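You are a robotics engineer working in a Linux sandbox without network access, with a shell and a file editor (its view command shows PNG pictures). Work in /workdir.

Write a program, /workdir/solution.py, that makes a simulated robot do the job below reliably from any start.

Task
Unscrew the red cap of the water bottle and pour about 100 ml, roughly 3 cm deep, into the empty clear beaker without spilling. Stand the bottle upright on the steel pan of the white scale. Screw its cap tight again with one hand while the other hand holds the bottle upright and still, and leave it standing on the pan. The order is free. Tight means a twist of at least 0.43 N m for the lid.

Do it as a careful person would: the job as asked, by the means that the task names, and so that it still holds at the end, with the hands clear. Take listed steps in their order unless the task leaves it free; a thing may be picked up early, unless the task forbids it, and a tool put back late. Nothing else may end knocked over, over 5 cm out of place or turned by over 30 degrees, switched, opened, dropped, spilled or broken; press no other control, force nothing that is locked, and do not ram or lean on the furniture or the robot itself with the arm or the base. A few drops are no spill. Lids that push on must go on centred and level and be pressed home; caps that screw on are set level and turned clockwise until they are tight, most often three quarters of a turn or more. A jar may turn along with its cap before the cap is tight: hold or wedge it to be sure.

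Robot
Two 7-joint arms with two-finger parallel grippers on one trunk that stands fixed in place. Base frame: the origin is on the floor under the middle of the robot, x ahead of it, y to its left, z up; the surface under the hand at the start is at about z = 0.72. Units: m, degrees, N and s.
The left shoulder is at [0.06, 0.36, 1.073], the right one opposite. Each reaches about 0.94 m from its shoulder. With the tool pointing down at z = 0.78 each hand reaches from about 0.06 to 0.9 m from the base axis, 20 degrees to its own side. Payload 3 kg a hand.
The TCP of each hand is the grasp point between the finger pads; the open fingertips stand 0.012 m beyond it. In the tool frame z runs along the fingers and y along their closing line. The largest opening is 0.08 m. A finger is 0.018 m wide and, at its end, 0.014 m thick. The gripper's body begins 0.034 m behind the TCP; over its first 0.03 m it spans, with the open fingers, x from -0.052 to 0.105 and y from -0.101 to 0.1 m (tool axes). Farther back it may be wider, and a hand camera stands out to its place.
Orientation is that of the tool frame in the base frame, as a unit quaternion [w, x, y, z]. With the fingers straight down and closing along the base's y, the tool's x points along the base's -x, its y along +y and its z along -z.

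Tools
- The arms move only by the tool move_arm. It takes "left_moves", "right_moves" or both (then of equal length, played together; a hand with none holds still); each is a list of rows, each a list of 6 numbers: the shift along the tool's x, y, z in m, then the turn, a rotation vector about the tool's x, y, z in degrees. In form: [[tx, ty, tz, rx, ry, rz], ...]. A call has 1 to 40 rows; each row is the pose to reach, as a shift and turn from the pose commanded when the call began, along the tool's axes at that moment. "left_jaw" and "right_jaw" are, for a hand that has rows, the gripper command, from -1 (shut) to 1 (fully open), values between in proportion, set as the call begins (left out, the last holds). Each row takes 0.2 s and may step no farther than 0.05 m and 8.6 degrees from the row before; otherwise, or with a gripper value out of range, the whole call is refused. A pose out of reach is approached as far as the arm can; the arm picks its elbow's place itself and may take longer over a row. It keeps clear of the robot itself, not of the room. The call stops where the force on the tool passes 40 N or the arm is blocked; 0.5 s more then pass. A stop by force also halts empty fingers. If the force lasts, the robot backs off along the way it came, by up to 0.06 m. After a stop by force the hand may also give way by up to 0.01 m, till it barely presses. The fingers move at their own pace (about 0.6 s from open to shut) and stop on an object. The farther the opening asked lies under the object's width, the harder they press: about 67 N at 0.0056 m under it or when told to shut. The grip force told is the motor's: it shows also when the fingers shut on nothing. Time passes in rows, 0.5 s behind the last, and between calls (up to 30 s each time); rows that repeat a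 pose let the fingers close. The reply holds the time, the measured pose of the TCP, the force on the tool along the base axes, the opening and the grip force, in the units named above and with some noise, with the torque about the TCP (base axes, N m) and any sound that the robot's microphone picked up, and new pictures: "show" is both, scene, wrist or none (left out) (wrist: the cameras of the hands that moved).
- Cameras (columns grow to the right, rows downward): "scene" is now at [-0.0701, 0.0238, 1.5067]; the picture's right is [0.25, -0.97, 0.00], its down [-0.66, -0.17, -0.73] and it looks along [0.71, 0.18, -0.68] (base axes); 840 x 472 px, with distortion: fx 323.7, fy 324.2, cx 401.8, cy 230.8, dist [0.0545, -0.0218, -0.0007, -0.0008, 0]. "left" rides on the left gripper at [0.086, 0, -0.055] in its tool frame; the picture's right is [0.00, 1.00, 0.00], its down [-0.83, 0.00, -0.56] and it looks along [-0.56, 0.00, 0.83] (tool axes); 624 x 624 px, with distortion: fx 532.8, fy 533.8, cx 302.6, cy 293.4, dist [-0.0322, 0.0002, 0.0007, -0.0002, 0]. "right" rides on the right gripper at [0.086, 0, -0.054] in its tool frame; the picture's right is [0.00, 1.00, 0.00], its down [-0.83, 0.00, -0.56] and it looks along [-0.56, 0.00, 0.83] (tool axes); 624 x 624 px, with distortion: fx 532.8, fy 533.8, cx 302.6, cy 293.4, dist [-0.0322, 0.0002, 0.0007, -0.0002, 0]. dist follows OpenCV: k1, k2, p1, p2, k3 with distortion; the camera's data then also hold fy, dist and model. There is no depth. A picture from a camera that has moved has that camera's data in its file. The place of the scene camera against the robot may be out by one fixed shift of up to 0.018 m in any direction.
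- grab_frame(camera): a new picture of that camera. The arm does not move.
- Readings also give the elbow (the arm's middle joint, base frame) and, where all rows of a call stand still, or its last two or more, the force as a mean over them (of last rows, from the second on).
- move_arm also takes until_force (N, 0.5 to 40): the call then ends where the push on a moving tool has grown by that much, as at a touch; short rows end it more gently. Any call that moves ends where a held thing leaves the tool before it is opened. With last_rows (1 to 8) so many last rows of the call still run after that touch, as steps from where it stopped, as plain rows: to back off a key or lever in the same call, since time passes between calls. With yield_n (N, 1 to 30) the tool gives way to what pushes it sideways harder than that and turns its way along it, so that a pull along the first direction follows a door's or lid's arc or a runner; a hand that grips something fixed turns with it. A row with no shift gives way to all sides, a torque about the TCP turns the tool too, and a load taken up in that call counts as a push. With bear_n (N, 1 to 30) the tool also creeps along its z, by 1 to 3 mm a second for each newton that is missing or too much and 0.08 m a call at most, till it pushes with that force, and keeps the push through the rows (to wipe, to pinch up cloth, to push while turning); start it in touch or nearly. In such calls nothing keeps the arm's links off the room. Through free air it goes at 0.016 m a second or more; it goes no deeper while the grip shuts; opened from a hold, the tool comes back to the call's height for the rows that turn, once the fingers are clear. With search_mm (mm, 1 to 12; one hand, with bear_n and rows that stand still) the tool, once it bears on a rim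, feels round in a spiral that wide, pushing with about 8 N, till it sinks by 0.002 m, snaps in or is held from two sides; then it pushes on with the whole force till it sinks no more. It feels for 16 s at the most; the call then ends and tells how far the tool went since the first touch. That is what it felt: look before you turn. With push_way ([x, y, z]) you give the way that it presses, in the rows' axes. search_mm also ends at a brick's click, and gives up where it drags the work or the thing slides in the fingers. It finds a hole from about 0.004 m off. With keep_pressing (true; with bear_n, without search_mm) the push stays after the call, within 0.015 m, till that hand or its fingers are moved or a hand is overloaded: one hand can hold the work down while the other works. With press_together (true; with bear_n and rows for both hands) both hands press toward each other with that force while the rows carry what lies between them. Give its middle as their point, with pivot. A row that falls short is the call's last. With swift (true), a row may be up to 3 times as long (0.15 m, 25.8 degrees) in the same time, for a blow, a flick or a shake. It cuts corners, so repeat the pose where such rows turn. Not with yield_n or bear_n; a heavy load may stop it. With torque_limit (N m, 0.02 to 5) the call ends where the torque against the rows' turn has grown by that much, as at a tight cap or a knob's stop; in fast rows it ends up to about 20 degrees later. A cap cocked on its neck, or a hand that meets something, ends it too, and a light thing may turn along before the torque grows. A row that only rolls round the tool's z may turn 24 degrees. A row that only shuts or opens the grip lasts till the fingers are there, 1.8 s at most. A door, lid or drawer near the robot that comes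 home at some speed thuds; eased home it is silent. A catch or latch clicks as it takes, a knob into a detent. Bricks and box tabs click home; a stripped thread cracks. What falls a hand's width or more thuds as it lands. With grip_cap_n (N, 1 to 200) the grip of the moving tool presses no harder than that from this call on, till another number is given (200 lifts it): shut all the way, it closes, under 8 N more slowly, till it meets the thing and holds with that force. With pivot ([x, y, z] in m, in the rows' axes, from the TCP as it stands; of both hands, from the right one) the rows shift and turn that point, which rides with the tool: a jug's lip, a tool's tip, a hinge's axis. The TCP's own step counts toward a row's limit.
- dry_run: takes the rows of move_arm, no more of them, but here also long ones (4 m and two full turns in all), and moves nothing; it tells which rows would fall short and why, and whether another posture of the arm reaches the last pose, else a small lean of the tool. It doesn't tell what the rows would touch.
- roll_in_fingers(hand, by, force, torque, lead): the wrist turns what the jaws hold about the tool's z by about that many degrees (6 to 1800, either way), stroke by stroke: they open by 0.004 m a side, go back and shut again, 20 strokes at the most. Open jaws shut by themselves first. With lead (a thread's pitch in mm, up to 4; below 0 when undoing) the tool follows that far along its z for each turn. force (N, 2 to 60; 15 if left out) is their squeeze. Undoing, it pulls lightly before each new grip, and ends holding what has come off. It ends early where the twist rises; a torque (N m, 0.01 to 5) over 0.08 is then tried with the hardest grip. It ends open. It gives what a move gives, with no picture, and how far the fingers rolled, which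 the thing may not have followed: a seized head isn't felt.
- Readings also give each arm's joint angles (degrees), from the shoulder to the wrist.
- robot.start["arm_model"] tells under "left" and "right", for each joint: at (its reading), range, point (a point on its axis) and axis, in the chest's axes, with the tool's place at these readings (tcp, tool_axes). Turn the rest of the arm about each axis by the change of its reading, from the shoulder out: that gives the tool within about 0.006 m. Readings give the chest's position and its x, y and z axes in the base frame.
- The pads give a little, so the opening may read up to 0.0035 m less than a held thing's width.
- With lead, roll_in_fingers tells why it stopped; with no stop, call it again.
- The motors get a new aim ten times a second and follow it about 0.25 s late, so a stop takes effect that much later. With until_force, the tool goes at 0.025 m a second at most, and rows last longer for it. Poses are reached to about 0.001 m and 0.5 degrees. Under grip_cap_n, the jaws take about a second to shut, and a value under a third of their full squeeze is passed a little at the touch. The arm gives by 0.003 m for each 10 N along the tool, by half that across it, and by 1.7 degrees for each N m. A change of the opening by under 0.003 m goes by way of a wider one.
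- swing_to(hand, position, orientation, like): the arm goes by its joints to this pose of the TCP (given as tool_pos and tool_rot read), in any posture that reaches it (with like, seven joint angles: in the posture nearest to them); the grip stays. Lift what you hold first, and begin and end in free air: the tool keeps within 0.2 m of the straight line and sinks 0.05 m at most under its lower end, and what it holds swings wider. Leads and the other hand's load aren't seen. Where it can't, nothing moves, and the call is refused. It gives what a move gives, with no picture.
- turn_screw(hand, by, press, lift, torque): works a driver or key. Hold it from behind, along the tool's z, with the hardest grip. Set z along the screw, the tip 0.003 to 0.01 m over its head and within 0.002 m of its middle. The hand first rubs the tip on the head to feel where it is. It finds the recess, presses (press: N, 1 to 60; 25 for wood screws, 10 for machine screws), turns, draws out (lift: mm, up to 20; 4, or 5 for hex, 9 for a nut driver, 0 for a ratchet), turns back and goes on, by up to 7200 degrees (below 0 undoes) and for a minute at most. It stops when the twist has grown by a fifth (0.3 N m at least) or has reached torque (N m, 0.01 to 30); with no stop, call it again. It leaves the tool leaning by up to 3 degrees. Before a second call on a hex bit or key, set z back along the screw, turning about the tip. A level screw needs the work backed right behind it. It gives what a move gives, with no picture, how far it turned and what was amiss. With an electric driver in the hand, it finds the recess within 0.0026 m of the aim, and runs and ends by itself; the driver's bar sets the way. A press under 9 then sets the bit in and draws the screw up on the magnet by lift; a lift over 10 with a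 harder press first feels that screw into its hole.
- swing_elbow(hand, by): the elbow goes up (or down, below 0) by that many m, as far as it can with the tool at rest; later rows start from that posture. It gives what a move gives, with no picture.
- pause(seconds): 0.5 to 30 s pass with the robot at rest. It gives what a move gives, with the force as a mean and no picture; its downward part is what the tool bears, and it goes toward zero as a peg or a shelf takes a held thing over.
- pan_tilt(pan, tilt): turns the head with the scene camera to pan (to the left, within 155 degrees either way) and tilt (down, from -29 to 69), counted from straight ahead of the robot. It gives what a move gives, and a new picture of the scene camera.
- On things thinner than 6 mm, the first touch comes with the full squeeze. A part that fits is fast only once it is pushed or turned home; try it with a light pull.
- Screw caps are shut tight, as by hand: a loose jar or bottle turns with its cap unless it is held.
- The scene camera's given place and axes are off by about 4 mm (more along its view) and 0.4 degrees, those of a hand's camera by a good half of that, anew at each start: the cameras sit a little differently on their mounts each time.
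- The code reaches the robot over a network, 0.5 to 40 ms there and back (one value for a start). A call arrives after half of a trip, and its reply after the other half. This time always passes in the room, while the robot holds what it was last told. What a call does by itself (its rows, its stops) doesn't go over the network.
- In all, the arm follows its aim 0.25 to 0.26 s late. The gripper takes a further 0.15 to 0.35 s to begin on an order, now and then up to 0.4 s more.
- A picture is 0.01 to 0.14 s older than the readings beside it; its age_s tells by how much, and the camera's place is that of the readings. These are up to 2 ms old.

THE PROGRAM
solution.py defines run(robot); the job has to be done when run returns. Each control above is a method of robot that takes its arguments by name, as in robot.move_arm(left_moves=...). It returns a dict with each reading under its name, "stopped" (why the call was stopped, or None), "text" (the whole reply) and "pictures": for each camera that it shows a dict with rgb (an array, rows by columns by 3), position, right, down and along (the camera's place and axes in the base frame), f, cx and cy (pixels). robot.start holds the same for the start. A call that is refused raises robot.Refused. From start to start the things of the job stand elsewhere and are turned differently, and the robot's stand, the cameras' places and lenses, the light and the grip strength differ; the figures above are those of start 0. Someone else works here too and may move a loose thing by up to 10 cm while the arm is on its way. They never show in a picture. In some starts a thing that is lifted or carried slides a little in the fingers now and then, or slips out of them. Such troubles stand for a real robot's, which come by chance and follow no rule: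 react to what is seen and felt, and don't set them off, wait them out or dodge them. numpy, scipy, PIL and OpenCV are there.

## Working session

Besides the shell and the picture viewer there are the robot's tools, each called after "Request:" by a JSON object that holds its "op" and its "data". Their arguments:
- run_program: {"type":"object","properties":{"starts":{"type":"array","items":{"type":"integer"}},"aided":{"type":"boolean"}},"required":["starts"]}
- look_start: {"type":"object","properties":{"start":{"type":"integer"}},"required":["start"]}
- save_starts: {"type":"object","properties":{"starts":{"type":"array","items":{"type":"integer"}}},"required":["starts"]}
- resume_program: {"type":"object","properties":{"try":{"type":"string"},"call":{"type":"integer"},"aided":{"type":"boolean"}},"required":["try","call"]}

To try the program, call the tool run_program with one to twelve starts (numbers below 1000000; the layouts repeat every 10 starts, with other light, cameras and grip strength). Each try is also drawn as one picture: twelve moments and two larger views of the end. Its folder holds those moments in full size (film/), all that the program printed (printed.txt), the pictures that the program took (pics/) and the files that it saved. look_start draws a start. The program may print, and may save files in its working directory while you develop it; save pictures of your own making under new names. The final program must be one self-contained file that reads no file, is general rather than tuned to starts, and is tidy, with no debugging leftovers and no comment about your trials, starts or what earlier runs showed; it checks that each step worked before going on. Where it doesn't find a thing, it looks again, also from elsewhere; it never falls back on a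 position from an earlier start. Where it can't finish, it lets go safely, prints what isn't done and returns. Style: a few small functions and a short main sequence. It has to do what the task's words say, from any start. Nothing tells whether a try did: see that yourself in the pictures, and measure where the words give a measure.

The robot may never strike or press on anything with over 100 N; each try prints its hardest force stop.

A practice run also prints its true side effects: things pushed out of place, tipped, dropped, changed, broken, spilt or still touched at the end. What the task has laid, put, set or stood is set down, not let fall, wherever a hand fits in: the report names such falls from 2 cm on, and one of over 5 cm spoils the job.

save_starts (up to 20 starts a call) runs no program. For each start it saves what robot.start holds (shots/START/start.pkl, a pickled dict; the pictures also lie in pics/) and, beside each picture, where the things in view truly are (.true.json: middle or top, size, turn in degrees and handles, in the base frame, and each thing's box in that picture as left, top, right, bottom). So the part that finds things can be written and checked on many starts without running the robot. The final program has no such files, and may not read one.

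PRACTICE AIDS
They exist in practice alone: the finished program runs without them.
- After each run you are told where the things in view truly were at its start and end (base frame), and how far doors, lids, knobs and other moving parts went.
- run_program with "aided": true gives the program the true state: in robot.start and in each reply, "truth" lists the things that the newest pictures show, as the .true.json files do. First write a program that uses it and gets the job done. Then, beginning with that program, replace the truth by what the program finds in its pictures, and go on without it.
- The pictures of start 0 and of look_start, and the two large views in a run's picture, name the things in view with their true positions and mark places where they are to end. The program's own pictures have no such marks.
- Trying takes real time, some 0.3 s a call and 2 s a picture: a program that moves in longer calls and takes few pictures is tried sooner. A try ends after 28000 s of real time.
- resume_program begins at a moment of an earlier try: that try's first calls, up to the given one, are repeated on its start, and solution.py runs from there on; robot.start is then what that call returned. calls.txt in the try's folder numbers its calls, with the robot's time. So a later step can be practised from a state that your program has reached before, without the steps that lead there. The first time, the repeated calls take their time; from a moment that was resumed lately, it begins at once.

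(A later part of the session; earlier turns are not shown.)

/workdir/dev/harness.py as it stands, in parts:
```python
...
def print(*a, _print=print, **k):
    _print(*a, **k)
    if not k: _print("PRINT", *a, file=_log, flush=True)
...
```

```bash
cd /workdir; cp solution.py dev/clean_047.py; awk '{printf "%s:%s %s| ", $1,$2,substr($4,1,5)}' runs/047_start85/calls.txt | cut -c1-800; echo; ls runs/047_start85/pics/*.png | xargs -n1 basename | tr '\n' ' '; ls runs/047_start85/film; python3 - <<'E'
import cv2,glob,numpy as np
ims=[]
for d in sorted(glob.glob('/workdir/runs/047_*')):
    f=sorted(glob.glob(d+'/film/11_*'))[0]; im=cv2.imread(f); H,W=im.shape[:2]
    c=im[int(H*.36):int(H*.86),int(W*.36):int(W*.80)].copy(); c=cv2.resize(c,(420,270),interpolation=cv2.INTER_CUBIC); cv2.putText(c,d[-2:],(5,22),0,.7,(0,0,255),2); ims.append(c)
print(im.shape)
cv2.imwrite('/tmp/ends.png',np.vstack([np.hstack(ims[k:k+4]) for k in (0,4,8)]))
E
```

```text
1:3.1 move_| 2:3.1 grab_| 3:5.7 move_| 4:5.8 grab_| 5:9.8 move_| 6:9.8 grab_| 7:13.8 move_| 8:13.8 grab_| 9:23.9 move_| 10:28.0 swing| 11:29.6 move_| 12:29.6 grab_| 13:32.4 move_| 14:37.3 move_| 15:37.4 grab_| 16:41.4 move_| 17:41.4 grab_| 18:42.6 move_| 19:46.6 move_| 20:52.0 move_| 21:53.9 move_| 22:56.7 move_| 23:60.1 swing| 24:66.7 swing| 25:68.2 move_| 26:68.2 grab_| 27:71.0 move_| 28:76.0 move_| 29:76.0 grab_| 30:80.0 move_| 31:80.0 grab_| 32:81.2 move_| 33:85.2 move_| 34:88.3 move_| 35:90.6 move_| 36:92.6 move_| 37:93.7 move_| 38:99.5 move_| 39:123.2 roll_| 40:124.6 move_| 41:126.1 move_| 42:129.0 move_| 43:131.6 move_| 44:131.6 grab_| 45:136.0 move_| 46:154.5 pause| 47:154.6 grab_| 48:159.4 move_| 49:159.4 grab_| 50:160.6 move_| 51:160.7 grab_| 52:161.9 move_| 53:163.0 move_| 54:16

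000_left.png 000_right.png 000_scene.png 002_left.png 005_right.png 007_left.png 010_right.png 016_left.png 020_right.png 022_right.png 035_left.png 039_right.png 041_right.png 060_right.png 064_right.png 066_right.png 068_right.png 077_right.png 090_right.png 092_right.png 096_right.png 098_right.png 112_right.png 114_right.png 116_right.png 128_right.png 129_right.png 00_0s.png
01_24s.png
02_37s.png
03_60s.png
04_76s.png
05_94s.png
06_123s.png
07_163s.png
08_194s.png
09_230s.png
10_276s.png
11_317s.png
(400, 640, 3)
```

View /tmp/ends.png

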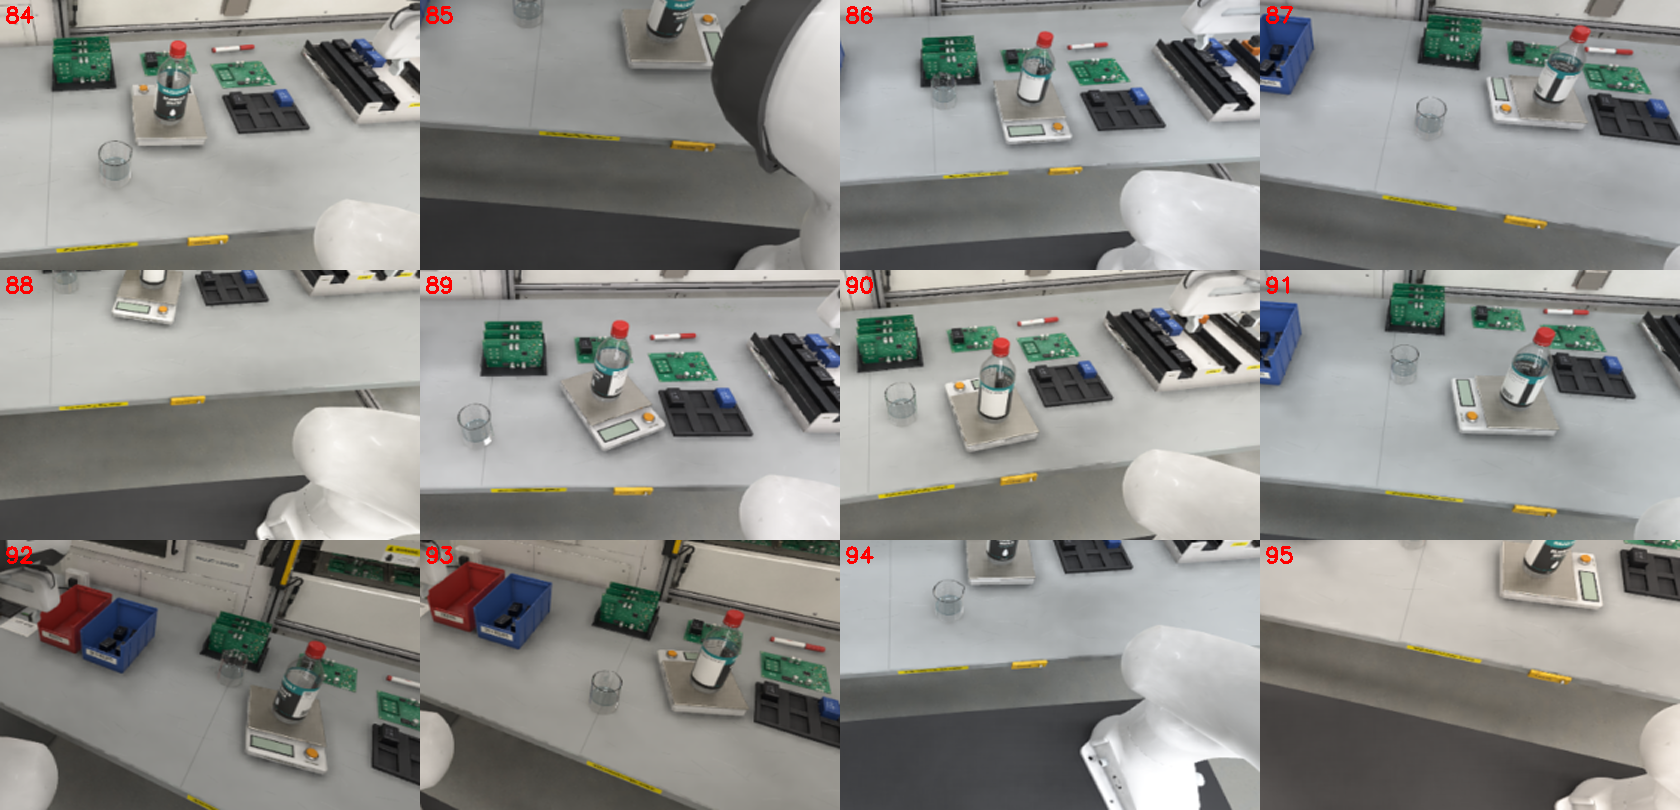

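```bash
cd /workdir && cmp solution.py dev/clean_047.py && echo same && wc -l solution.py && ls && ls dev
```

```text
same
875 solution.py
data
dev
pics
runs
shots
solution.py
start0
clean_028.py
clean_047.py
depth.py
e1.py
e2.py
e3.py
e4.py
e5.py
e6.py
e7.py
e8.py
harness.py
k1.py
k2.py
kin.py
lg.sh
lib.py
mk.sh
mock.py
mont.py
old
p_head.py
p_job.py
p_move.py
p_plan.py
p_see.py
pic.py
rnd.py
summ.py
t1.py
t10.py
t11.py
t12.py
t13.py
t2.py
t3.py
t4.py
t5.py
t6.py
t7.py
t8.py
t9.py
x0.py
x1.py
```

```bash
cd /workdir && sed -n 1,450p solution.py
```

```text
"""Open the water bottle, pour 100 ml into the beaker, close it and stand it on the scale.

The left hand holds the bottle by its body and pours by weight; the right hand works the cap
and watches the pour.
"""
import cv2
import numpy as np
from scipy import ndimage
from scipy.optimize import least_squares
from scipy.spatial.transform import Rotation

UP = np.array([0.0, 0.0, 1.0])
BENCH = 0.72
AREA = np.array([[0.15, -0.6], [1.05, 0.7]])
SHOULDER = {"left": np.array([0.06, 0.36, 1.073]), "right": np.array([0.06, -0.36, 1.073])}
CAMERA, CAMERA_AXIS = np.array([0.086, 0.0, -0.055]), np.array([-0.56, 0.0, 0.83])

# Sizes in m; heights count from the foot of each thing. Red parts are (radius, height) circles.
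BODY_WIDTH, CAP_WIDTH, MOUTH_HEIGHT, MOUTH_RADIUS = 0.068, 0.034, 0.243, 0.013
RING = [(0.0158, 0.2225)]
CAP = [(0.0170, 0.2190), (0.0177, 0.2245), (0.0177, 0.2440), (0.0155, 0.2465)]
RIM_HEIGHT, RIM_RADIUS = 0.094, 0.0345
PAN_HEIGHT, CLUTTER_HEIGHT = 0.040, 0.135
DISPLAY = np.array([-0.031, -0.112, 0.0])

# Grips, and the left hand and the bottle in it as balls (x, y, z, radius) in the tool frame;
# the lowest ball leaves room for the bottle to slide down in the fingers.
GRIP_HEIGHT, GRIP_SHORT, CAP_GRIP_HEIGHT, RUN_UP = 0.110, 0.004, 0.234, 0.075
HAND = np.array([[0, y, z, r] for y, z, r in [
    (-0.045, -0.005, 0.018), (0.045, -0.005, 0.018), (-0.072, -0.065, 0.036), (0.072, -0.065, 0.036),
    (0, -0.07, 0.05), (0, -0.14, 0.055), (0, -0.2, 0.065), (0, -0.26, 0.055)]]
    + [[0.085, 0, -0.06, 0.028]])
BODY = np.array([[x, 0, GRIP_SHORT, r] for x, r in [
    (-0.1, 0.038), (-0.06, 0.038), (-0.01, 0.038), (0.04, 0.038), (0.11, 0.024)]])
LADEN = np.vstack([HAND, BODY])
HANGING = np.array([[0, 0, 0.202, 0.04], [0, 0, 0.15, 0.038], [0, 0, 0.1, 0.038]])
LIFTS = (0.02, 0.04, 0.07, 0.09, 0.125, 0.145, 0.165, 0.185)
HOVER, HIGH = 0.055, 1.12
INWARD = {"left": -1, "right": 1}
TOP_POSTURE, SIDE_POSTURE = [0, 0, 0, 110, 0, 70, 0], [-25, -15, 25, 150, 100, 85, 45]
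STATIONS = [((0.31, 0.26, 0), (0.31, -0.16, 0)), ((0.66, 0.42, -90), (0.66, -0.28, 90)),
            ((0.45, 0.3, 40), (0.45, -0.25, -35)), ((0.6, 0.2, 0), (0.6, -0.2, 0))]
WATER, ENOUGH, ML_PER_NEWTON, ML_PER_DEGREE = 100, 87, 102, 32
TIGHT = 0.65


class Trouble(Exception):
    """A step did not work out."""


# ---------------------------------------------------------------- geometry

def turn(axis, degrees):
    return Rotation.from_rotvec(np.radians(degrees) * np.asarray(axis, float)).as_matrix()


def toward(heading):
    return turn(UP, heading)[:, 0]


def bearing(vector):
    return np.degrees(np.arctan2(vector[..., 1], vector[..., 0]))


def apart(a, b):
    """Distance on the level."""
    return np.linalg.norm((a - b)[..., :2], axis=-1)


def at_height(point, z):
    return np.array([point[0], point[1], z])


def from_above(heading):
    """Fingers down, the camera looking toward the heading."""
    return turn(UP, heading) @ np.diag([-1.0, 1.0, -1.0])


def from_the_side(heading):
    """Fingers level and toward the heading, the camera on top."""
    return np.column_stack([UP, toward(heading - 90), toward(heading)])


def between(start, end, step=0.03, degrees=7.0):
    """Evenly spaced poses after start, up to end."""
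    shift = end[0] - start[0]
    spin = Rotation.from_matrix(start[1].T @ end[1]).as_rotvec()
    count = 1 + int(max(np.linalg.norm(shift) / step, np.degrees(np.linalg.norm(spin)) / degrees))
    shares = np.arange(1, count + 1)[:, None] / count
    return list(zip(start[0] + shares * shift,
                    start[1] @ Rotation.from_rotvec(shares * spin).as_matrix()))


def circles(profile):
    """Points on the (radius, height) circles of a round thing that stands at the origin."""
    angle = np.radians(np.arange(0, 360, 6))
    return np.vstack([np.column_stack([r * np.cos(angle), r * np.sin(angle), h + 0 * angle])
                      for r, h in profile])


# ---------------------------------------------------------------- seeing

def project(picture, points):
    """Pixels of points in the base frame; far outside the picture for those out of view."""
    local = (points - picture["position"]) @ np.column_stack(
        [picture["right"], picture["down"], picture["along"]])
    x, y = np.moveaxis(local[..., :2] / np.maximum(local[..., 2:], 1e-3), -1, 0)
    k1, k2, p1, p2, k3 = picture["dist"]
    r2 = np.minimum(x * x + y * y, 2.5)
    gain = 1 + r2 * (k1 + r2 * (k2 + r2 * k3))
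    u = x * gain + 2 * p1 * x * y + p2 * (r2 + 2 * x * x)
    v = y * gain + 2 * p2 * x * y + p1 * (r2 + 2 * y * y)
    return np.stack([picture["f"] * u + picture["cx"], picture["fy"] * v + picture["cy"]], -1)


def unproject(picture, pixel, z):
    """The point at height z that a pixel shows."""
    ray = (picture["along"] + picture["right"] * (pixel[0] - picture["cx"]) / picture["f"]
           + picture["down"] * (pixel[1] - picture["cy"]) / picture["fy"])
    return picture["position"] + ray * (z - picture["position"][2]) / min(ray[2], -0.05)


def level_grid(low, high, step, z):
    x, y = np.meshgrid(np.arange(low[0], high[0], step), np.arange(low[1], high[1], step),
                       indexing="ij")
    return np.stack([x, y, np.full_like(x, z)], -1)


def colours_at(picture, points):
    """The picture's colours on a 2-d array of points, and which of the points it covers."""
    u, v = np.moveaxis(project(picture, points).astype(np.float32), -1, 0)
    rows, columns = picture["rgb"].shape[:2]
    colours = cv2.remap(picture["rgb"].astype(np.float32) + 4, u.clip(0, columns - 1),
                        v.clip(0, rows - 1), cv2.INTER_LINEAR, borderMode=cv2.BORDER_REPLICATE)
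    return colours, (u > 1) & (u < columns - 2) & (v > 1) & (v < rows - 2)


def blobs(mask, least):
    """Convex outlines of the patches of a mask."""
    outlines = cv2.findContours(mask.astype(np.uint8), cv2.RETR_EXTERNAL, cv2.CHAIN_APPROX_NONE)[0]
    hulls = [cv2.convexHull(outline) for outline in outlines]
    return [hull[:, 0].astype(float) for hull in hulls if cv2.contourArea(hull) >= least]


def red_mask(picture):
    red, green, blue = np.moveaxis(cv2.GaussianBlur(picture["rgb"], (3, 3), 0).astype(float), -1, 0)
    return (red > 1.55 * np.maximum(green, blue) + 8) & (green < blue + 0.2 * red)


def find_caps(picture, floor=BENCH):
    """Feet of the closed, upright bottles that the red patches of a picture could belong to."""
    ways, feet = circles([(1, 0)])[::2, :2].T, []
    for outline in blobs(red_mask(picture), 40):
        guess = at_height(unproject(picture, outline.mean(0), floor + CAP_GRIP_HEIGHT), floor)
        cap, extent = guess + circles(CAP), (outline @ ways).max(0) + 0.5
        fit = least_squares(lambda mm: (project(picture, cap + [*mm / 1000, 0]) @ ways).max(0) - extent,
                            [0.0, 0.0], loss="soft_l1")
        distance = np.linalg.norm(cap[0] - picture["position"])
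        if np.sqrt(np.mean(fit.fun ** 2)) * distance / picture["f"] < 0.002 + 0.0003 / distance:
            feet.append(guess + [*fit.x / 1000, 0])
    return feet


def find_ring(picture, ring, ways, reach):
    """The shift along two ways that lays a circle of points on the neck's thin red ring; or None."""
    red, green, blue = np.moveaxis(picture["rgb"].astype(np.float32), -1, 0)
    redness = ((red - np.maximum(green, blue)) / (red + 30)).clip(0, 0.5)
    size = int(0.011 * picture["f"] / np.linalg.norm(ring[0] - picture["position"]))
    thin = cv2.morphologyEx(redness, cv2.MORPH_TOPHAT, np.ones((size, size)))
    thin = cv2.GaussianBlur(thin, (0, 0), size / 16)
    grid = level_grid((-reach, -reach), (reach, reach), min(reach / 35, 0.002), 0)
    shifts = grid[..., :2].reshape(-1, 2) @ ways
    pixels = project(picture, ring + shifts[:, None])
    score = ndimage.map_coordinates(thin, [pixels[..., 1], pixels[..., 0]], order=1).mean(1)
    if score.max() < 0.1:
        return None
    return np.average(shifts, axis=0, weights=(score - 0.85 * score.max()).clip(0))


def dark_lines(picture, grid):
    """How much darker than their surroundings thin lines are on a level grid, from 0 to 1."""
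    colours, covered = colours_at(picture, grid)
    size = 2 * round(0.003 / (grid[1, 0, 0] - grid[0, 0, 0])) + 1
    disc = cv2.getStructuringElement(cv2.MORPH_ELLIPSE, (size, size))
    depth = cv2.morphologyEx(np.log(colours.mean(-1)), cv2.MORPH_BLACKHAT, disc)
    return np.minimum(depth / 0.3, 1) * covered


def find_beaker(pictures, low=AREA[0], high=AREA[1], step=0.0015):
    """The beaker's foot, from the thin dark circle of its rim; or None."""
    grid = level_grid(low, high, step, BENCH + RIM_HEIGHT)
    offsets = np.arange(-round(0.05 / step), round(0.05 / step) + 1) * step
    off_rim = abs(np.hypot(*np.meshgrid(offsets, offsets)) - RIM_RADIUS)
    on, beside = np.exp(-(off_rim / 0.0012) ** 2), 1.0 * ((off_rim > 0.004) & (off_rim < 0.011))
    circle = on / on.sum() - 1.5 * beside / beside.sum()
    scores = [cv2.filter2D(dark_lines(p, grid), -1, circle, borderType=0) for p in pictures]
    total = np.linalg.norm([ndimage.maximum_filter(s, 9).clip(0) for s in scores], axis=0)
    if total.max() < 0.3 + 0.05 * len(pictures):
        return None
    best = ndimage.gaussian_filter(total, 2).argmax()
    return at_height(grid.reshape(-1, 3)[best], BENCH)


def find_scale(pictures):
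    """The middle of the pan and the scale's yaw, from its display and orange button; or None."""
    grid = level_grid(*AREA, 0.001, BENCH + PAN_HEIGHT - 0.007)
    for picture in pictures:
        lines = (dark_lines(picture, grid) > 0.6).astype(np.uint8)
        for outline in cv2.findContours(lines.T, cv2.RETR_LIST, cv2.CHAIN_APPROX_SIMPLE)[0]:
            corners = cv2.boxPoints(cv2.minAreaRect(outline)) / 1000
            short, long = sorted(np.diff(corners[:3], axis=0), key=np.linalg.norm)
            if abs(np.linalg.norm(long) - 0.09) > 0.009 or abs(np.linalg.norm(short) - 0.033) > 0.008:
                continue
            display = grid[0, 0] + [*corners.mean(0), 0]
            for yaw in bearing(long), bearing(-long):
                button = display + 0.082 * toward(yaw) + circles([(0.005, 0.006)])
                red, green, blue = np.median(colours_at(picture, button[None])[0][0], axis=0)
                if red > 1.1 * green > 1.5 * blue:
                    return at_height(display - turn(UP, yaw) @ DISPLAY, BENCH + PAN_HEIGHT), yaw
    return None


def bare_bench(picture, grid):
    """Which places of a level grid show the plain grey bench top."""
    colours, covered = colours_at(picture, grid)
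    colours = np.log(cv2.GaussianBlur(colours, (3, 3), 0))
    light = colours.mean(-1)
    tint = colours - light[..., None]
    smooth = covered & (cv2.morphologyEx(light, cv2.MORPH_GRADIENT, np.ones((3, 3))) < 0.09)
    grey = smooth & (abs(tint).max(-1) < 0.15)
    if not grey.any():
        return grey
    usual_light, usual_tint = np.median(light[grey]), np.median(tint[grey], axis=0)
    return grey & (abs(light - usual_light) < 0.4) & (abs(tint - usual_tint).max(-1) < 0.035)


def front_edge(pictures):
    """The x of the long, straight step in brightness where the bench begins."""
    steps = []
    for picture in pictures:
        y = picture["position"][1]
        grid = level_grid((0.28, y - 0.2), (0.5, y + 0.2), 0.004, BENCH)
        light = np.log(colours_at(picture, grid)[0].mean(-1))
        steps.append(abs(np.median(light[3:] - light[:-3], axis=1)))
    step = np.mean(steps, axis=0)
    return grid[2 + step.argmax(), 0, 0] if step.max() > 0.2 else grid[0, 0, 0]


# ---------------------------------------------------------------- planning

class Bench:
    """Where the things of the job stand, and a map of everything else on the bench."""
    STEP = 0.004

    def __init__(self, pictures, bottle, beaker, scale):
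        self.bottle, self.beaker, (self.pan, self.scale_yaw) = bottle, beaker, scale
        self.bottle_open, self.heading, self.full_weight, self.poured = False, None, 0.0, 0.0
        grid = level_grid(*AREA, self.STEP, BENCH)
        bare = np.any([bare_bench(picture, grid) for picture in pictures], axis=0)
        patches = ndimage.label(ndimage.binary_opening(bare, iterations=2))[0]
        bare = patches == np.bincount(patches[patches > 0]).argmax()
        self.front = front_edge(pictures[:2])
        free = (bare | (grid[..., 0] < self.front + 0.02) | (apart(grid, bottle) < 0.075)
                | (apart(grid, beaker) < 0.06) | (self.from_scale(grid) < 0.03))
        clutter = ndimage.binary_opening(~free, iterations=3)
        self.from_clutter = self.STEP * ndimage.distance_transform_edt(~clutter)

    def from_scale(self, points):
        local = (points - self.pan) @ turn(UP, self.scale_yaw)
        return np.linalg.norm((abs(local[..., :2] - [0, -0.03]) - [0.085, 0.11]).clip(0), axis=-1)

    def ground(self, point):
        """The place under a point, on the bench or on the scale."""
        return at_height(point, BENCH + (PAN_HEIGHT if self.from_scale(point) == 0 else 0))

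    def gap(self, poses, balls):
        """The least distance from balls (x, y, z, radius in the tool frame) to any thing."""
        points = np.array([position + balls[:, :3] @ rotation.T for position, rotation in poses])
        cells = np.moveaxis((points[..., :2] - AREA[0]) / self.STEP, -1, 0)
        things = [(ndimage.map_coordinates(self.from_clutter, cells, order=0, mode="nearest"),
                   CLUTTER_HEIGHT), (self.from_scale(points), PAN_HEIGHT),
                  ((apart(points, self.beaker) - 0.038).clip(0), RIM_HEIGHT)]
        return min((np.hypot(level, (points[..., 2] - BENCH - top).clip(0)) - balls[:, 3]).min()
                   for level, top in things)

    def lift_needed(self, start, end, balls):
        """The lowest lift above the bench with which the way between two poses is clear."""
        way = [start] + between(start, end)
        return next((lift for lift in LIFTS[:-1]
                     if self.gap([(p + lift * UP, r) for p, r in way], balls) > 0.02), LIFTS[-1])


def side_grip(foot, heading):
    return foot + GRIP_HEIGHT * UP - GRIP_SHORT * toward(heading), from_the_side(heading)


def top_grip(foot, heading):
    return foot + CAP_GRIP_HEIGHT * UP, from_above(heading)


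def stance(position, heading):
    """How far the left hand is from its shoulder, and how far it points off the arm's line."""
    arm = position - SHOULDER["left"]
    return np.linalg.norm(arm[:2]), heading - bearing(arm)


class Pour:
    """A way to tip the bottle over the beaker, to the left of the hand's heading."""

    def __init__(self, beaker, heading, drop, lift):
        self.heading, self.drop, self.lift = heading, drop, lift
        self.lip = np.array([MOUTH_HEIGHT - GRIP_HEIGHT, -MOUTH_RADIUS, GRIP_SHORT])
        self.upright, self.forward = from_the_side(heading), toward(heading + 90)
        self.aim = beaker + (RIM_HEIGHT + drop) * UP + 0.003 * self.forward

    def pose(self, tilt):
        near = self.aim - self.upright @ turn(UP, -max(tilt, 85)) @ self.lip
        away = at_height(near - 0.045 * self.forward, BENCH + MOUTH_HEIGHT - self.lip[0] + self.lift)
        return near + (away - near) * np.clip((70 - tilt) / 40, 0, 1), self.upright @ turn(UP, -tilt)

    def poses(self, first, last):
        return [self.pose(tilt) for tilt in np.linspace(first, last, 2 + int(abs(last - first) / 5))]

    def cost(self, bench):
        reach, angle = stance(self.pose(92)[0], self.heading)
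        easy = np.interp(reach, [0.27, 0.35, 0.45, 0.5, 0.6, 0.8], [-75, -58, -42, -34, -28, -22])
        gap = min(bench.gap(self.poses(0, 70), LADEN),
                  bench.gap(self.poses(70, 97), LADEN[:-2]))
        strain = abs(angle - easy) / 10 + max(0, easy - angle - 15) / 2
        return strain + 60 * self.drop + 8 * self.lift + 400 * max(0, 0.018 - gap)


def best_pour(bench):
    ways = [Pour(bench.beaker, heading, drop, lift) for heading in range(-130, 21, 5)
            for drop in (0.025, 0.04, 0.055, 0.07) for lift in LIFTS[1:]]
    return min(ways, key=lambda pour: pour.cost(bench))


def spot_cost(bench, foot, heading, pour):
    """How awkward it is to open the bottle at this spot; infinite where the hands do not fit."""
    if not 0.36 < apart(foot, SHOULDER["right"]) < 0.77:
        return np.inf
    grip = side_grip(foot, heading)
    reach, angle = stance(grip[0], heading)
    wrist = apart(grip[0] - (RUN_UP + 0.21) * toward(heading), SHOULDER["left"])
    if reach > 0.72 or wrist < 0.29 or not -85 < angle < -28:
        return np.inf
    run_up = [(grip[0] - back * toward(heading), grip[1]) for back in (0, RUN_UP / 2, RUN_UP)]
    gap = min(bench.gap(run_up, HAND), bench.gap([grip], BODY))
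    if gap < 0.015:
        return np.inf
    position, rotation = pour.pose(0)
    lift = bench.lift_needed(grip, (at_height(position, grip[0][2]), rotation), LADEN)
    tight = np.array([0.045 - gap, 0.34 - wrist, bench.front + 0.1 - foot[0],
                      apart(foot, SHOULDER["right"]) - 0.7]).clip(0) @ [10, 3, 3, 3]
    return (tight + 2 * lift + apart(grip[0], position)
            + (abs(heading - pour.heading) + abs(angle + 50)) / 400)


def work_spot(bench, within=np.inf):
    """Where the bottle is to stand while both hands work on it, and the left hand's heading."""
    pour, choices = best_pour(bench), []
    grid = level_grid((bench.front + 0.055, -0.4), (0.85, 0.45), 0.02, BENCH).reshape(-1, 3)
    for foot in [bench.bottle, *grid[apart(grid, bench.bottle) < within]]:
        cost, heading = min((spot_cost(bench, foot, h, pour), h) for h in range(-120, -19, 10))
        if cost < np.inf and foot is not bench.bottle:
            lift = bench.lift_needed(top_grip(bench.bottle, 0), top_grip(foot, 0), HANGING)
            cost += 0.25 + 0.3 * apart(foot, bench.bottle) + 2 * lift
        choices.append((cost, foot, heading))
    cost, foot, heading = min(choices, key=lambda choice: choice[0])
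    if cost == np.inf:
        raise Trouble("there is no room on the bench for both hands")
    return foot, heading


def places(bench, side):
    """Places on the bench that a hand reaches from above."""
    grid = level_grid((bench.front + 0.045, -0.4), (0.8, 0.4), 0.04, BENCH).reshape(-1, 3)
    return grid[abs(apart(grid, SHOULDER[side]) - 0.52) < 0.22]


def detour(bench, side, target):
    """The place by way of which the hanging bottle keeps lowest on its way to a target."""
    def cost(place):
        ends = [top_grip(at_height(end, BENCH), 0) for end in (bench.bottle, target)]
        return sum(apart(place, end[0]) * (0.03 + bench.lift_needed(top_grip(place, 0), end, HANGING))
                   for end in ends)
    return min([at_height(target, BENCH), *places(bench, side)], key=cost)


# ---------------------------------------------------------------- moving

class Hand:
    """One arm with its gripper and camera. Both hands share the newest readings."""

    def __init__(self, robot, side, readings):
        self.robot, self.side, self.readings = robot, side, readings
        self.hang = None  # while the hand bears the bottle: how far its foot is under the TCP

    def __getitem__(self, name):
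        return self.readings[f"{self.side}_{name}"]

    @property
    def pose(self):
        rotation = Rotation.from_quat(np.roll(self["tool_rot"], -1))
        return np.array(self["tool_pos"]), rotation.as_matrix()

    @property
    def sideways(self):
        return self.pose[1][2, 2] > -0.5

    @property
    def tilt(self):
        """How far a bottle that is held from the side leans."""
        return np.degrees(np.arccos(np.clip(self.pose[1][2, 0], -1, 1)))

    def outward(self, point):
        return bearing(point - SHOULDER[self.side])

    def above(self, foot, twist=0):
        """The grip from above on the cap of a bottle, with an easy turn of the wrist."""
        return top_grip(foot, self.outward(foot) + 35 * INWARD[self.side] + twist)

    def misses(self, pose):
        return np.linalg.norm(self.pose[0] - pose[0])

    def holds(self, width):
        return self["grip_force"] > 5 and abs(self["gripper_width"] - width) < 0.007

    def do(self, control, **arguments):
        """Use a control of the robot; tells why it stopped, or None."""
        try:
            self.readings.update(getattr(self.robot, control)(**arguments))
        except self.robot.Refused as refusal:
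            raise Trouble(f"a move of the {self.side} arm was refused: {refusal}") from refusal
        return self.readings["stopped"]

    def play(self, rows, **options):
        return self.do("move_arm", **{f"{self.side}_moves": np.array(rows, float).tolist()}, **options)

    def rows(self, poses):
        position, rotation = self.pose
        return [[*(p - position) @ rotation,
                 *Rotation.from_matrix(rotation.T @ r).as_rotvec(degrees=True)] for p, r in poses]

    def go(self, *poses, step=0.035, degrees=7.0):
        """Move through the poses in free air, as far as the arm reaches."""
        way = [pose for start, end in zip([self.pose, *poses], poses)
               for pose in between(start, end, step, degrees)]
        for first in range(0, len(way), 24):
```

```bash
cd /workdir && sed -n 450,880p solution.py
```

```text
        for first in range(0, len(way), 24):
            part = way[first:first + 24]
            stopped = self.play(self.rows(part + part[-1:] * 2))
            if stopped:
                raise Trouble(f"the {self.side} arm was stopped: {stopped}")
            if self.misses(part[-1]) > 0.01:
                break

    def settle(self, pose):
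        """Move to a pose and correct what is missing."""
        for _ in range(3):
            if self.misses(pose) > 0.001:
                self.go(pose, step=0.02)
        if self.misses(pose) > 0.004:
            raise Trouble(f"the {self.side} arm does not reach far enough")

    def touches(self, pose, force, step=0.005):
        """Move slowly toward a pose; True if something was met on the way."""
        way = between(self.pose, pose, max(step, self.misses(pose) / 36))
        return self.play(self.rows(way + [pose]), until_force=force) is not None

    def rise(self, z):
        position, rotation = self.pose
        if position[2] < z - 0.005:
            self.go((at_height(position, z), rotation))

    def travel(self, pose):
        """Go to a pose by way of a height that clears the bottle, unwinding the wrist if need be."""
        z = min(max(pose[0][2], self.pose[0][2]), HIGH)
        roll = -45 - self["joint angles"][6]
        if abs(roll) > 95:
            self.rise(z)
            self.play([[0, 0, 0, 0, 0, a] for a in np.linspace(0, roll, 3 + int(abs(roll) / 15))[1:]])
        self.go(*[(at_height(p, max(p[2], z)), r) for p, r in (self.pose, pose)], pose)

    def swing(self, pose, posture, tries=3):
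        """Go to a pose in another posture; where no way is found, set out from farther ahead."""
        self.rise(HIGH)
        quaternion = np.roll(Rotation.from_matrix(pose[1]).as_quat(), 1)
        try:
            self.do("swing_to", hand=self.side, position=pose[0].tolist(),
                    orientation=quaternion.tolist(), like=posture)
        except Trouble:
            if tries == 1:
                raise
            self.go((self.pose[0] + [0.06, 0, 0.02], self.pose[1]))
            self.swing(pose, posture, tries - 1)

    def park(self):
        pose = np.array([0.36, -0.52 * INWARD[self.side], HIGH]), from_above(0)
        if self.sideways:
            self.swing(pose, TOP_POSTURE)
        elif self.misses(pose) > 0.02:
            self.travel(pose)

    def open(self):
        if self["gripper_width"] < 0.078:
            self.play([[0] * 6] * 4, grip_cap_n=200, **{f"{self.side}_jaw": 1})

    def shut(self, force):
        self.play([[0] * 6] * 9, grip_cap_n=force, **{f"{self.side}_jaw": -1})

    def load(self, seconds):
        """The weight that the hand bears, in N."""
        self.do("pause", seconds=seconds)
        return -self["mean force"][2]

    def look(self):
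        return self.robot.grab_frame(camera=self.side)["pictures"][self.side]


# ---------------------------------------------------------------- looking for things

def survey(left, right):
    """Look over the bench from several sides until the bottle, beaker and scale are found."""
    pictures = []
    for stations in STATIONS:
        for hand, (x, y, heading) in zip((left, right), stations):
            hand.travel((np.array([x, y, 1.22]), from_above(heading)))
            pictures.append(hand.look())
        if len(pictures) >= 4:
            bottles = [foot for picture in pictures for foot in find_caps(picture)]
            beaker, scale = find_beaker(pictures), find_scale(pictures[::-1])
            if bottles and beaker is not None and scale:
                return Bench(pictures, np.median(bottles, axis=0), beaker, scale)
    raise Trouble("the bottle, the beaker or the scale is not to be seen")


def search(hand, name, target, distance, find):
    """Look down at a target, if need be from other sides, until find(picture) gives something."""
    for twist, farther in (30, 0), (65, 0), (-10, 0), (45, 0.1), (-45, 0.1):
        rotation = from_above(hand.outward(target) + INWARD[hand.side] * twist) @ turn([0, 1, 0], -8)
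        hand.travel((target - rotation @ (CAMERA + (distance + farther) * CAMERA_AXIS), rotation))
        found = find(hand.look())
        if found is not None:
            return found
    raise Trouble(f"the {name} is no longer to be seen")


def find_bottle(picture, bench, reach):
    """The bottle's foot near its last known place, from the cap or else the neck's ring; or None."""
    if bench.bottle_open:
        shift = find_ring(picture, bench.bottle + circles(RING), np.eye(3)[:2], reach)
        return None if shift is None else bench.bottle + shift
    feet = [foot for foot in find_caps(picture, bench.bottle[2]) if apart(foot, bench.bottle) < reach]
    return min(feet, key=lambda foot: apart(foot, bench.bottle), default=None)


def beaker_near(picture, guess):
    return find_beaker([picture], guess - 0.17, guess + 0.17, 0.001)


def find_lip(picture, pose, lip):
    """Where the bottle's lip is in the tool frame, from the red ring behind it."""
    ring = circles(RING)[:, [2, 0, 1]] + lip + [-MOUTH_HEIGHT, MOUTH_RADIUS, 0]
    shift = find_ring(picture, pose[0] + ring @ pose[1].T, pose[1].T[[0, 2]], 0.06)
    if shift is None:
        raise Trouble("the bottle's mouth is not to be seen")
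    return lip + shift @ pose[1]


def measure_bottle(hand, bench):
    """Place the bottle by two close views whose camera errors cancel; the hand ends above it."""
    for twists in (-45, 45), (-75, 15), (-15, 75):
        feet, turns = [], []
        for twist in twists:
            hand.travel(hand.above(bench.bottle + HOVER * UP, twist))
            feet.append(find_bottle(hand.look(), bench, 0.025))
            turns.append(hand.pose[1][:2, :2])
        if all(foot is not None for foot in feet):
            error = np.linalg.solve(turns[0] - turns[1], (feet[0] - feet[1])[:2])
            if np.linalg.norm(error) < 0.009:
                bench.bottle = feet[0] - [*turns[0] @ error, 0]
                return
        bench.bottle = search(hand, "upright bottle", bench.bottle + 0.23 * UP, 0.3,
                              lambda picture: find_bottle(picture, bench, 0.16))
    raise Trouble("the bottle's neck cannot be made out")


# ---------------------------------------------------------------- handling the bottle

def grip_cap(hand, foot):
    """Close the fingers on the cap from above."""
    hand.go(hand.above(foot + 0.03 * UP))
    if hand.touches(hand.above(foot), 5):
        raise Trouble("the fingers do not get round the cap")
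    hand.settle(hand.above(foot))
    hand.shut(22)
    if not hand.holds(CAP_WIDTH):
        raise Trouble("the fingers missed the cap")


def grip_body(left, foot, heading):
    """Close the left hand round the bottle, softly, as it dents easily once it is open."""
    position, rotation = side_grip(foot, heading)
    behind = (position - left.pose[0]) @ toward(heading)
    left.settle((position - behind * toward(heading), rotation))
    if behind > 0.005 and left.touches((position, rotation), 3):
        raise Trouble("the fingers do not get round the bottle")
    left.settle((position, rotation))
    left.shut(24)
    if not left.holds(BODY_WIDTH):
        raise Trouble("the fingers missed the bottle")


def move_bottle(hand, bench, *poses):
    """Take the upright bottle over the poses, each leg as low as the things around allow."""
    balls, height, least = (LADEN, GRIP_HEIGHT, 0.04) if hand.sideways else (HANGING, CAP_GRIP_HEIGHT, 0)
    way = []
    for leg in zip([hand.pose, *poses], poses):
        lift = bench.lift_needed(*[(at_height(p, BENCH + height), r) for p, r in leg], balls)
        start, end = [(at_height(p, BENCH + hand.hang + max(lift, least)), r) for p, r in leg]
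        way += [start, start, end]
    hand.go(*way, step=0.017, degrees=4)
    if hand.misses(way[-1]) > 0.006 or hand["gripper_width"] < 0.02:
        raise Trouble("the bottle did not get there")


def set_down(hand, bench):
    """Lower the bottle until it stands, and open the fingers."""
    position, rotation = hand.pose
    if not hand.touches((at_height(position, BENCH + hand.hang - 0.012), rotation), 3, step=0.003):
        raise Trouble("the bottle finds nothing to stand on")
    foot = position + GRIP_SHORT * rotation[:, 2]
    raised = hand.pose[0][2] - hand.hang > BENCH + PAN_HEIGHT / 2
    bench.bottle, hand.hang = bench.ground(foot) if raised else at_height(foot, BENCH), None
    hand.open()


def put_back(hand, bench):
    """Stand the bottle where it was taken up, or elsewhere if that place is no longer free."""
    if hand.sideways and bench.gap([side_grip(bench.bottle, bench.heading)], LADEN) < 0.005:
        bench.bottle, bench.heading = work_spot(bench)
    pose = side_grip(bench.bottle, bench.heading) if hand.sideways else hand.above(bench.bottle)
    move_bottle(hand, bench, pose)
    set_down(hand, bench)


def carry(left, right, bench, target):
    """Take the closed bottle by its cap, with the nearer hand, and stand it at the target."""
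    ends = np.array([bench.bottle, target])
    hand, other = sorted((left, right), key=lambda each: apart(ends, SHOULDER[each.side]).max())
    other.park()
    measure_bottle(hand, bench)
    by_way_of = detour(bench, hand.side, target)
    grip_cap(hand, bench.bottle)
    hand.hang = CAP_GRIP_HEIGHT
    move_bottle(hand, bench, hand.above(by_way_of), hand.above(target))
    set_down(hand, bench)
    hand.rise(bench.bottle[2] + CAP_GRIP_HEIGHT + HOVER)


def come_beside(left, right, bench):
    """Have the bottle stand where both hands reach it, and bring the open left hand beside it."""
    spot, bench.heading = work_spot(bench, 0.015 if bench.bottle_open else np.inf)
    if apart(spot, bench.bottle) > 0.015:
        carry(left, right, bench, spot)
    right.park()
    position, rotation = side_grip(bench.bottle - RUN_UP * toward(bench.heading), bench.heading)
    left.swing((at_height(position, HIGH), rotation), SIDE_POSTURE)
    left.go((at_height(position, 1.04), rotation))
    if find_bottle(left.look(), bench, 0.015) is None:
        left.park()
        measure_bottle(min(left, right, key=lambda h: apart(bench.bottle, SHOULDER[h.side])), bench)
        raise Trouble("the bottle has been moved")
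    left.go((position, rotation), step=0.025)


def take_hold(left, right, bench):
    """Hold the standing bottle with the left hand; the right hand ends above it."""
    if not left.sideways:
        come_beside(left, right, bench)
    expected = bench.bottle
    measure_bottle(right, bench)
    if apart(bench.bottle, expected) > 0.02:
        raise Trouble("the bottle has been moved")
    grip_body(left, bench.bottle, bench.heading)


def let_go(left, right, bench):
    """Stand the bottle down and take the hands off it; a loose cap stays in the right hand."""
    for hand in left, right:
        if hand.hang and hand["gripper_width"] < 0.02:
            bench.bottle, hand.hang = bench.ground(hand.pose[0]), None
        if hand.hang:
            put_back(hand, bench)
    for hand in right, left:
        if not (bench.bottle_open and hand.holds(CAP_WIDTH)):
            hand.open()
        position, rotation = hand.pose
        back = RUN_UP - apart(position, bench.bottle)
        if hand.sideways and back > 0.01:
            hand.go((position - back * rotation[:, 2], rotation), step=0.015)
        hand.park()


# ---------------------------------------------------------------- the cap

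def twist(right, by, torque, until):
    """Turn the cap until the robot reports the given end; tells the degrees that it took."""
    rolled = 0
    for _ in range(3):
        right.do("roll_in_fingers", hand="right", by=by, force=40, torque=torque, lead=3 * by / abs(by))
        rolled += right.readings["fingers rolled"]
        if until in right.readings["text"]:
            return rolled
    raise Trouble(f"the cap does not turn as it should: {right.readings['stopped']}")


def unscrew(right, bench):
    grip_cap(right, bench.bottle)
    twist(right, -900, 2, "come off")
    bench.bottle_open = True
    right.rise(BENCH + CAP_GRIP_HEIGHT + HOVER)


def seat_cap(right, bench):
    """Lower the cap over the neck, feeling round for it if it meets the rim."""
    measure_bottle(right, bench)
    if not right.holds(CAP_WIDTH):
        raise Trouble("the cap has left the hand")
    right.settle(right.above(bench.bottle + 0.028 * UP))
    right.touches(right.above(bench.bottle - 0.004 * UP), 4, step=0.003)
    if right.pose[0][2] > BENCH + CAP_GRIP_HEIGHT + 0.008:
        right.play([[0] * 6] * 3, bear_n=6, search_mm=5)
    if right.pose[0][2] > BENCH + CAP_GRIP_HEIGHT + 0.013:
        raise Trouble("the cap does not go over the neck")
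    bench.bottle_open = False


def lay_cap_down(right, bench):
    """Leave the loose cap on the freest place of the bench."""
    def room(place):
        return min(bench.gap([top_grip(place, 0)], HANGING), apart(place, bench.bottle) - 0.12)
    position, rotation = right.above(max(places(bench, "right"), key=room))
    right.travel((at_height(position, BENCH + 0.05), rotation))
    right.touches((at_height(position, BENCH), rotation), 3, step=0.003)
    right.open()
    right.park()


# ---------------------------------------------------------------- pouring

def bring_over(left, right, bench):
    """Lift the open bottle, bring it next to the beaker and weigh it; tells the way to pour."""
    for _ in range(3):
        bench.beaker = search(right, "beaker", bench.beaker + RIM_HEIGHT * UP, 0.42,
                              lambda picture: beaker_near(picture, bench.beaker))
        pour, left.hang = best_pour(bench), GRIP_HEIGHT
        move_bottle(left, bench, pour.pose(0))
        left.settle(pour.pose(0))
        weight = left.load(18)
        if not 1.5 < weight < 8:
            raise Trouble("the bottle does not hang free in the hand")
        bench.full_weight = max(bench.full_weight, weight)
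        seen = beaker_near(right.look(), bench.beaker)
        if seen is not None and apart(seen, bench.beaker) < 0.007:
            return pour
    raise Trouble("the beaker does not stay in place")


def tip(left, pour, tilt):
    """Tip the bottle on about its lip, in small steps at the end, as the wrist moves by jerks."""
    for _ in range(15):
        if left.tilt > tilt - 0.2:
            return
        position, rotation = left.pose
        astray = (pour.aim - position) @ rotation - pour.lip
        row = [*astray * (np.linalg.norm(astray) > 0.003), 0, 0, -max(tilt - left.tilt - 0.5, 0.25)]
        if left.play(np.outer([1 / 3, 2 / 3, 1], row), pivot=pour.lip.tolist()):
            break
    raise Trouble("the bottle cannot be tipped far enough")


def meter_out(left, right, bench, pour):
    """Tip the bottle bit by bit until it is lighter by the water wanted."""
    pour.lip = find_lip(right.look(), left.pose, pour.lip)
    if pour.lip[0] < MOUTH_HEIGHT - GRIP_HEIGHT - 0.025:  # after such a slide the foot may have stood
        bench.full_weight = max(bench.full_weight, left.load(18))
    left.settle(pour.pose(left.tilt + 2))
    for seconds in [4] + [14] * 15:
        picture = right.look()
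        seen = beaker_near(picture, bench.beaker)
        if seen is not None and apart(seen, bench.beaker) > 0.007:
            bench.beaker = seen
            raise Trouble("the beaker has been moved")
        pour.lip = find_lip(picture, left.pose, pour.lip)
        tip(left, pour, left.tilt + np.clip((WATER - bench.poured) / ML_PER_DEGREE, 0.3, 2.3))
        left.load(2.5)
        bench.poured = ML_PER_NEWTON * (bench.full_weight - left.load(seconds))
        if bench.poured > ENOUGH:
            return
    raise Trouble("too little water comes out")


# ---------------------------------------------------------------- the job

def open_the_bottle(left, right, bench):
    take_hold(left, right, bench)
    unscrew(right, bench)


def pour_the_water(left, right, bench):
    if bench.poured > ENOUGH:
        return
    if not left.holds(BODY_WIDTH):
        take_hold(left, right, bench)
    pour = bring_over(left, right, bench)
    try:
        brink = np.interp(bench.full_weight, [3.4, 5.0], [85, 60])
        left.go(*pour.poses(0, brink), step=0.015, degrees=5.5)
        meter_out(left, right, bench, pour)
    finally:
        left.go(*pour.poses(left.tilt, 0), step=0.015, degrees=5.5)
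        left.hang = MOUTH_HEIGHT - pour.lip[0]
    put_back(left, bench)


def close_the_bottle(left, right, bench):
    take_hold(left, right, bench)
    if not bench.bottle_open:
        unscrew(right, bench)
    seat_cap(right, bench)
    if twist(right, 900, TIGHT, "rose to the torque") < 120:
        raise Trouble("the cap jams on the neck")
    let_go(left, right, bench)


def stand_it_on_the_pan(left, right, bench):
    for _ in range(4):
        bench.pan, bench.scale_yaw = search(right, "scale", bench.pan + 0.12 * UP, 0.42,
                                            lambda picture: find_scale([picture]))
        foot = find_bottle(right.look(), bench, 0.02) if bench.bottle[2] > BENCH else None
        if foot is not None and apart(foot, bench.pan) < 0.036:
            return right.park()
        nearer = np.clip(apart(bench.pan, SHOULDER["right"]) - 0.76, 0, 0.025)
        carry(left, right, bench, bench.pan - nearer * toward(right.outward(bench.pan)))
        left.park()
    raise Trouble("the bottle does not stay on the pan")


def persist(step, left, right, bench):
    """Do a step; after trouble, stand the bottle down and begin the step again."""
    for tries_left in 3, 2, 1, 0:
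        try:
            return step(left, right, bench)
        except Trouble as trouble:
            print(f"While trying to {step.__name__.replace('_', ' ')}: {trouble}.")
            let_go(left, right, bench)
    if bench.bottle_open and right.holds(CAP_WIDTH):
        lay_cap_down(right, bench)
    raise Trouble("four tries failed")


def run(robot):
    readings = dict(robot.start)
    left, right = Hand(robot, "left", readings), Hand(robot, "right", readings)
    steps = [open_the_bottle, pour_the_water, close_the_bottle, stand_it_on_the_pan]
    try:
        bench = survey(left, right)
        while steps:
            persist(steps[0], left, right, bench)
            steps.pop(0)
        print(f"Done, with {bench.poured:.0f} ml poured by weight.")
    except Trouble as trouble:
        print(f"Not done ({trouble}):", ", ".join(step.__name__.replace("_", " ") for step in steps))
```

```bash
cd /workdir && ls runs | tail -30; d=$(ls -d runs/*047* | head -20); echo $d; cat dev/depth.py | head -80
```

```text
040_start60
041_start60
042_start60
043_start60
044_start69
045_start69
046_start72
046_start73
046_start74
046_start75
046_start76
046_start77
046_start78
046_start79
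046_start80
046_start81
046_start82
046_start83
047_start84
047_start85
047_start86
047_start87
047_start88
047_start89
047_start90
047_start91
047_start92
047_start93
047_start94
047_start95
runs/047_start84 runs/047_start85 runs/047_start86 runs/047_start87 runs/047_start88 runs/047_start89 runs/047_start90 runs/047_start91 runs/047_start92 runs/047_start93 runs/047_start94 runs/047_start95
exec(open('p_head.py').read()+open('p_see.py').read())
import sys,pickle,glob
ims=[]
for d in sys.argv[1:]:
    try: p,c=pickle.load(open(d+'/beaker.pkl','rb'))
    except Exception: continue
    b=find_beaker([p],c-0.1,c+0.1,0.001); b=at_height(c,BENCH) if b is None else b
    u,v=project(p,b+0.047*UP).astype(int); S=3
    if not (80<u<544 and 105<v<519): print("skip",d,u,v); continue
    im=cv2.resize(p['rgb'][v-105:v+105,u-80:u+80],None,fx=S,fy=S,interpolation=cv2.INTER_CUBIC).astype(float)
    lo,hi=np.percentile(im,[2,99.8]); im=((im-lo)/(hi-lo)*255).clip(0,255).astype(np.uint8)
    side=np.cross(p['along'],UP); side/=np.linalg.norm(side)
    for h in range(0,6):
        for sg in(-1,1):
            a,e=[tuple(((project(p,b+sg*r*side+(0.002+h/100)*UP)-[u-80,v-105]+.5)*S).astype(int).tolist()) for r in(.036,.042)]
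            cv2.line(im,a,e,(255,0,0),1); cv2.putText(im,str(h),(e[0]+3 if e[0]>a[0] else e[0]-14,e[1]+5),0,.5,(255,0,0),1)
    cv2.putText(im,d[-7:],(5,20),0,.6,(255,0,0),2); ims.append(im)
n=6 if len(ims)>4 else len(ims)
while len(ims)%n: ims.append(ims[0]*0)
m=np.vstack([np.hstack([i[:430] for i in ims[k:k+n]]) for k in range(0,len(ims),n)])
cv2.imwrite('/tmp/m.png',cv2.resize(m[:,:,::-1],None,fx=min(1,1700/m.shape[1]),fy=min(1,1700/m.shape[1]),interpolation=cv2.INTER_AREA))
```

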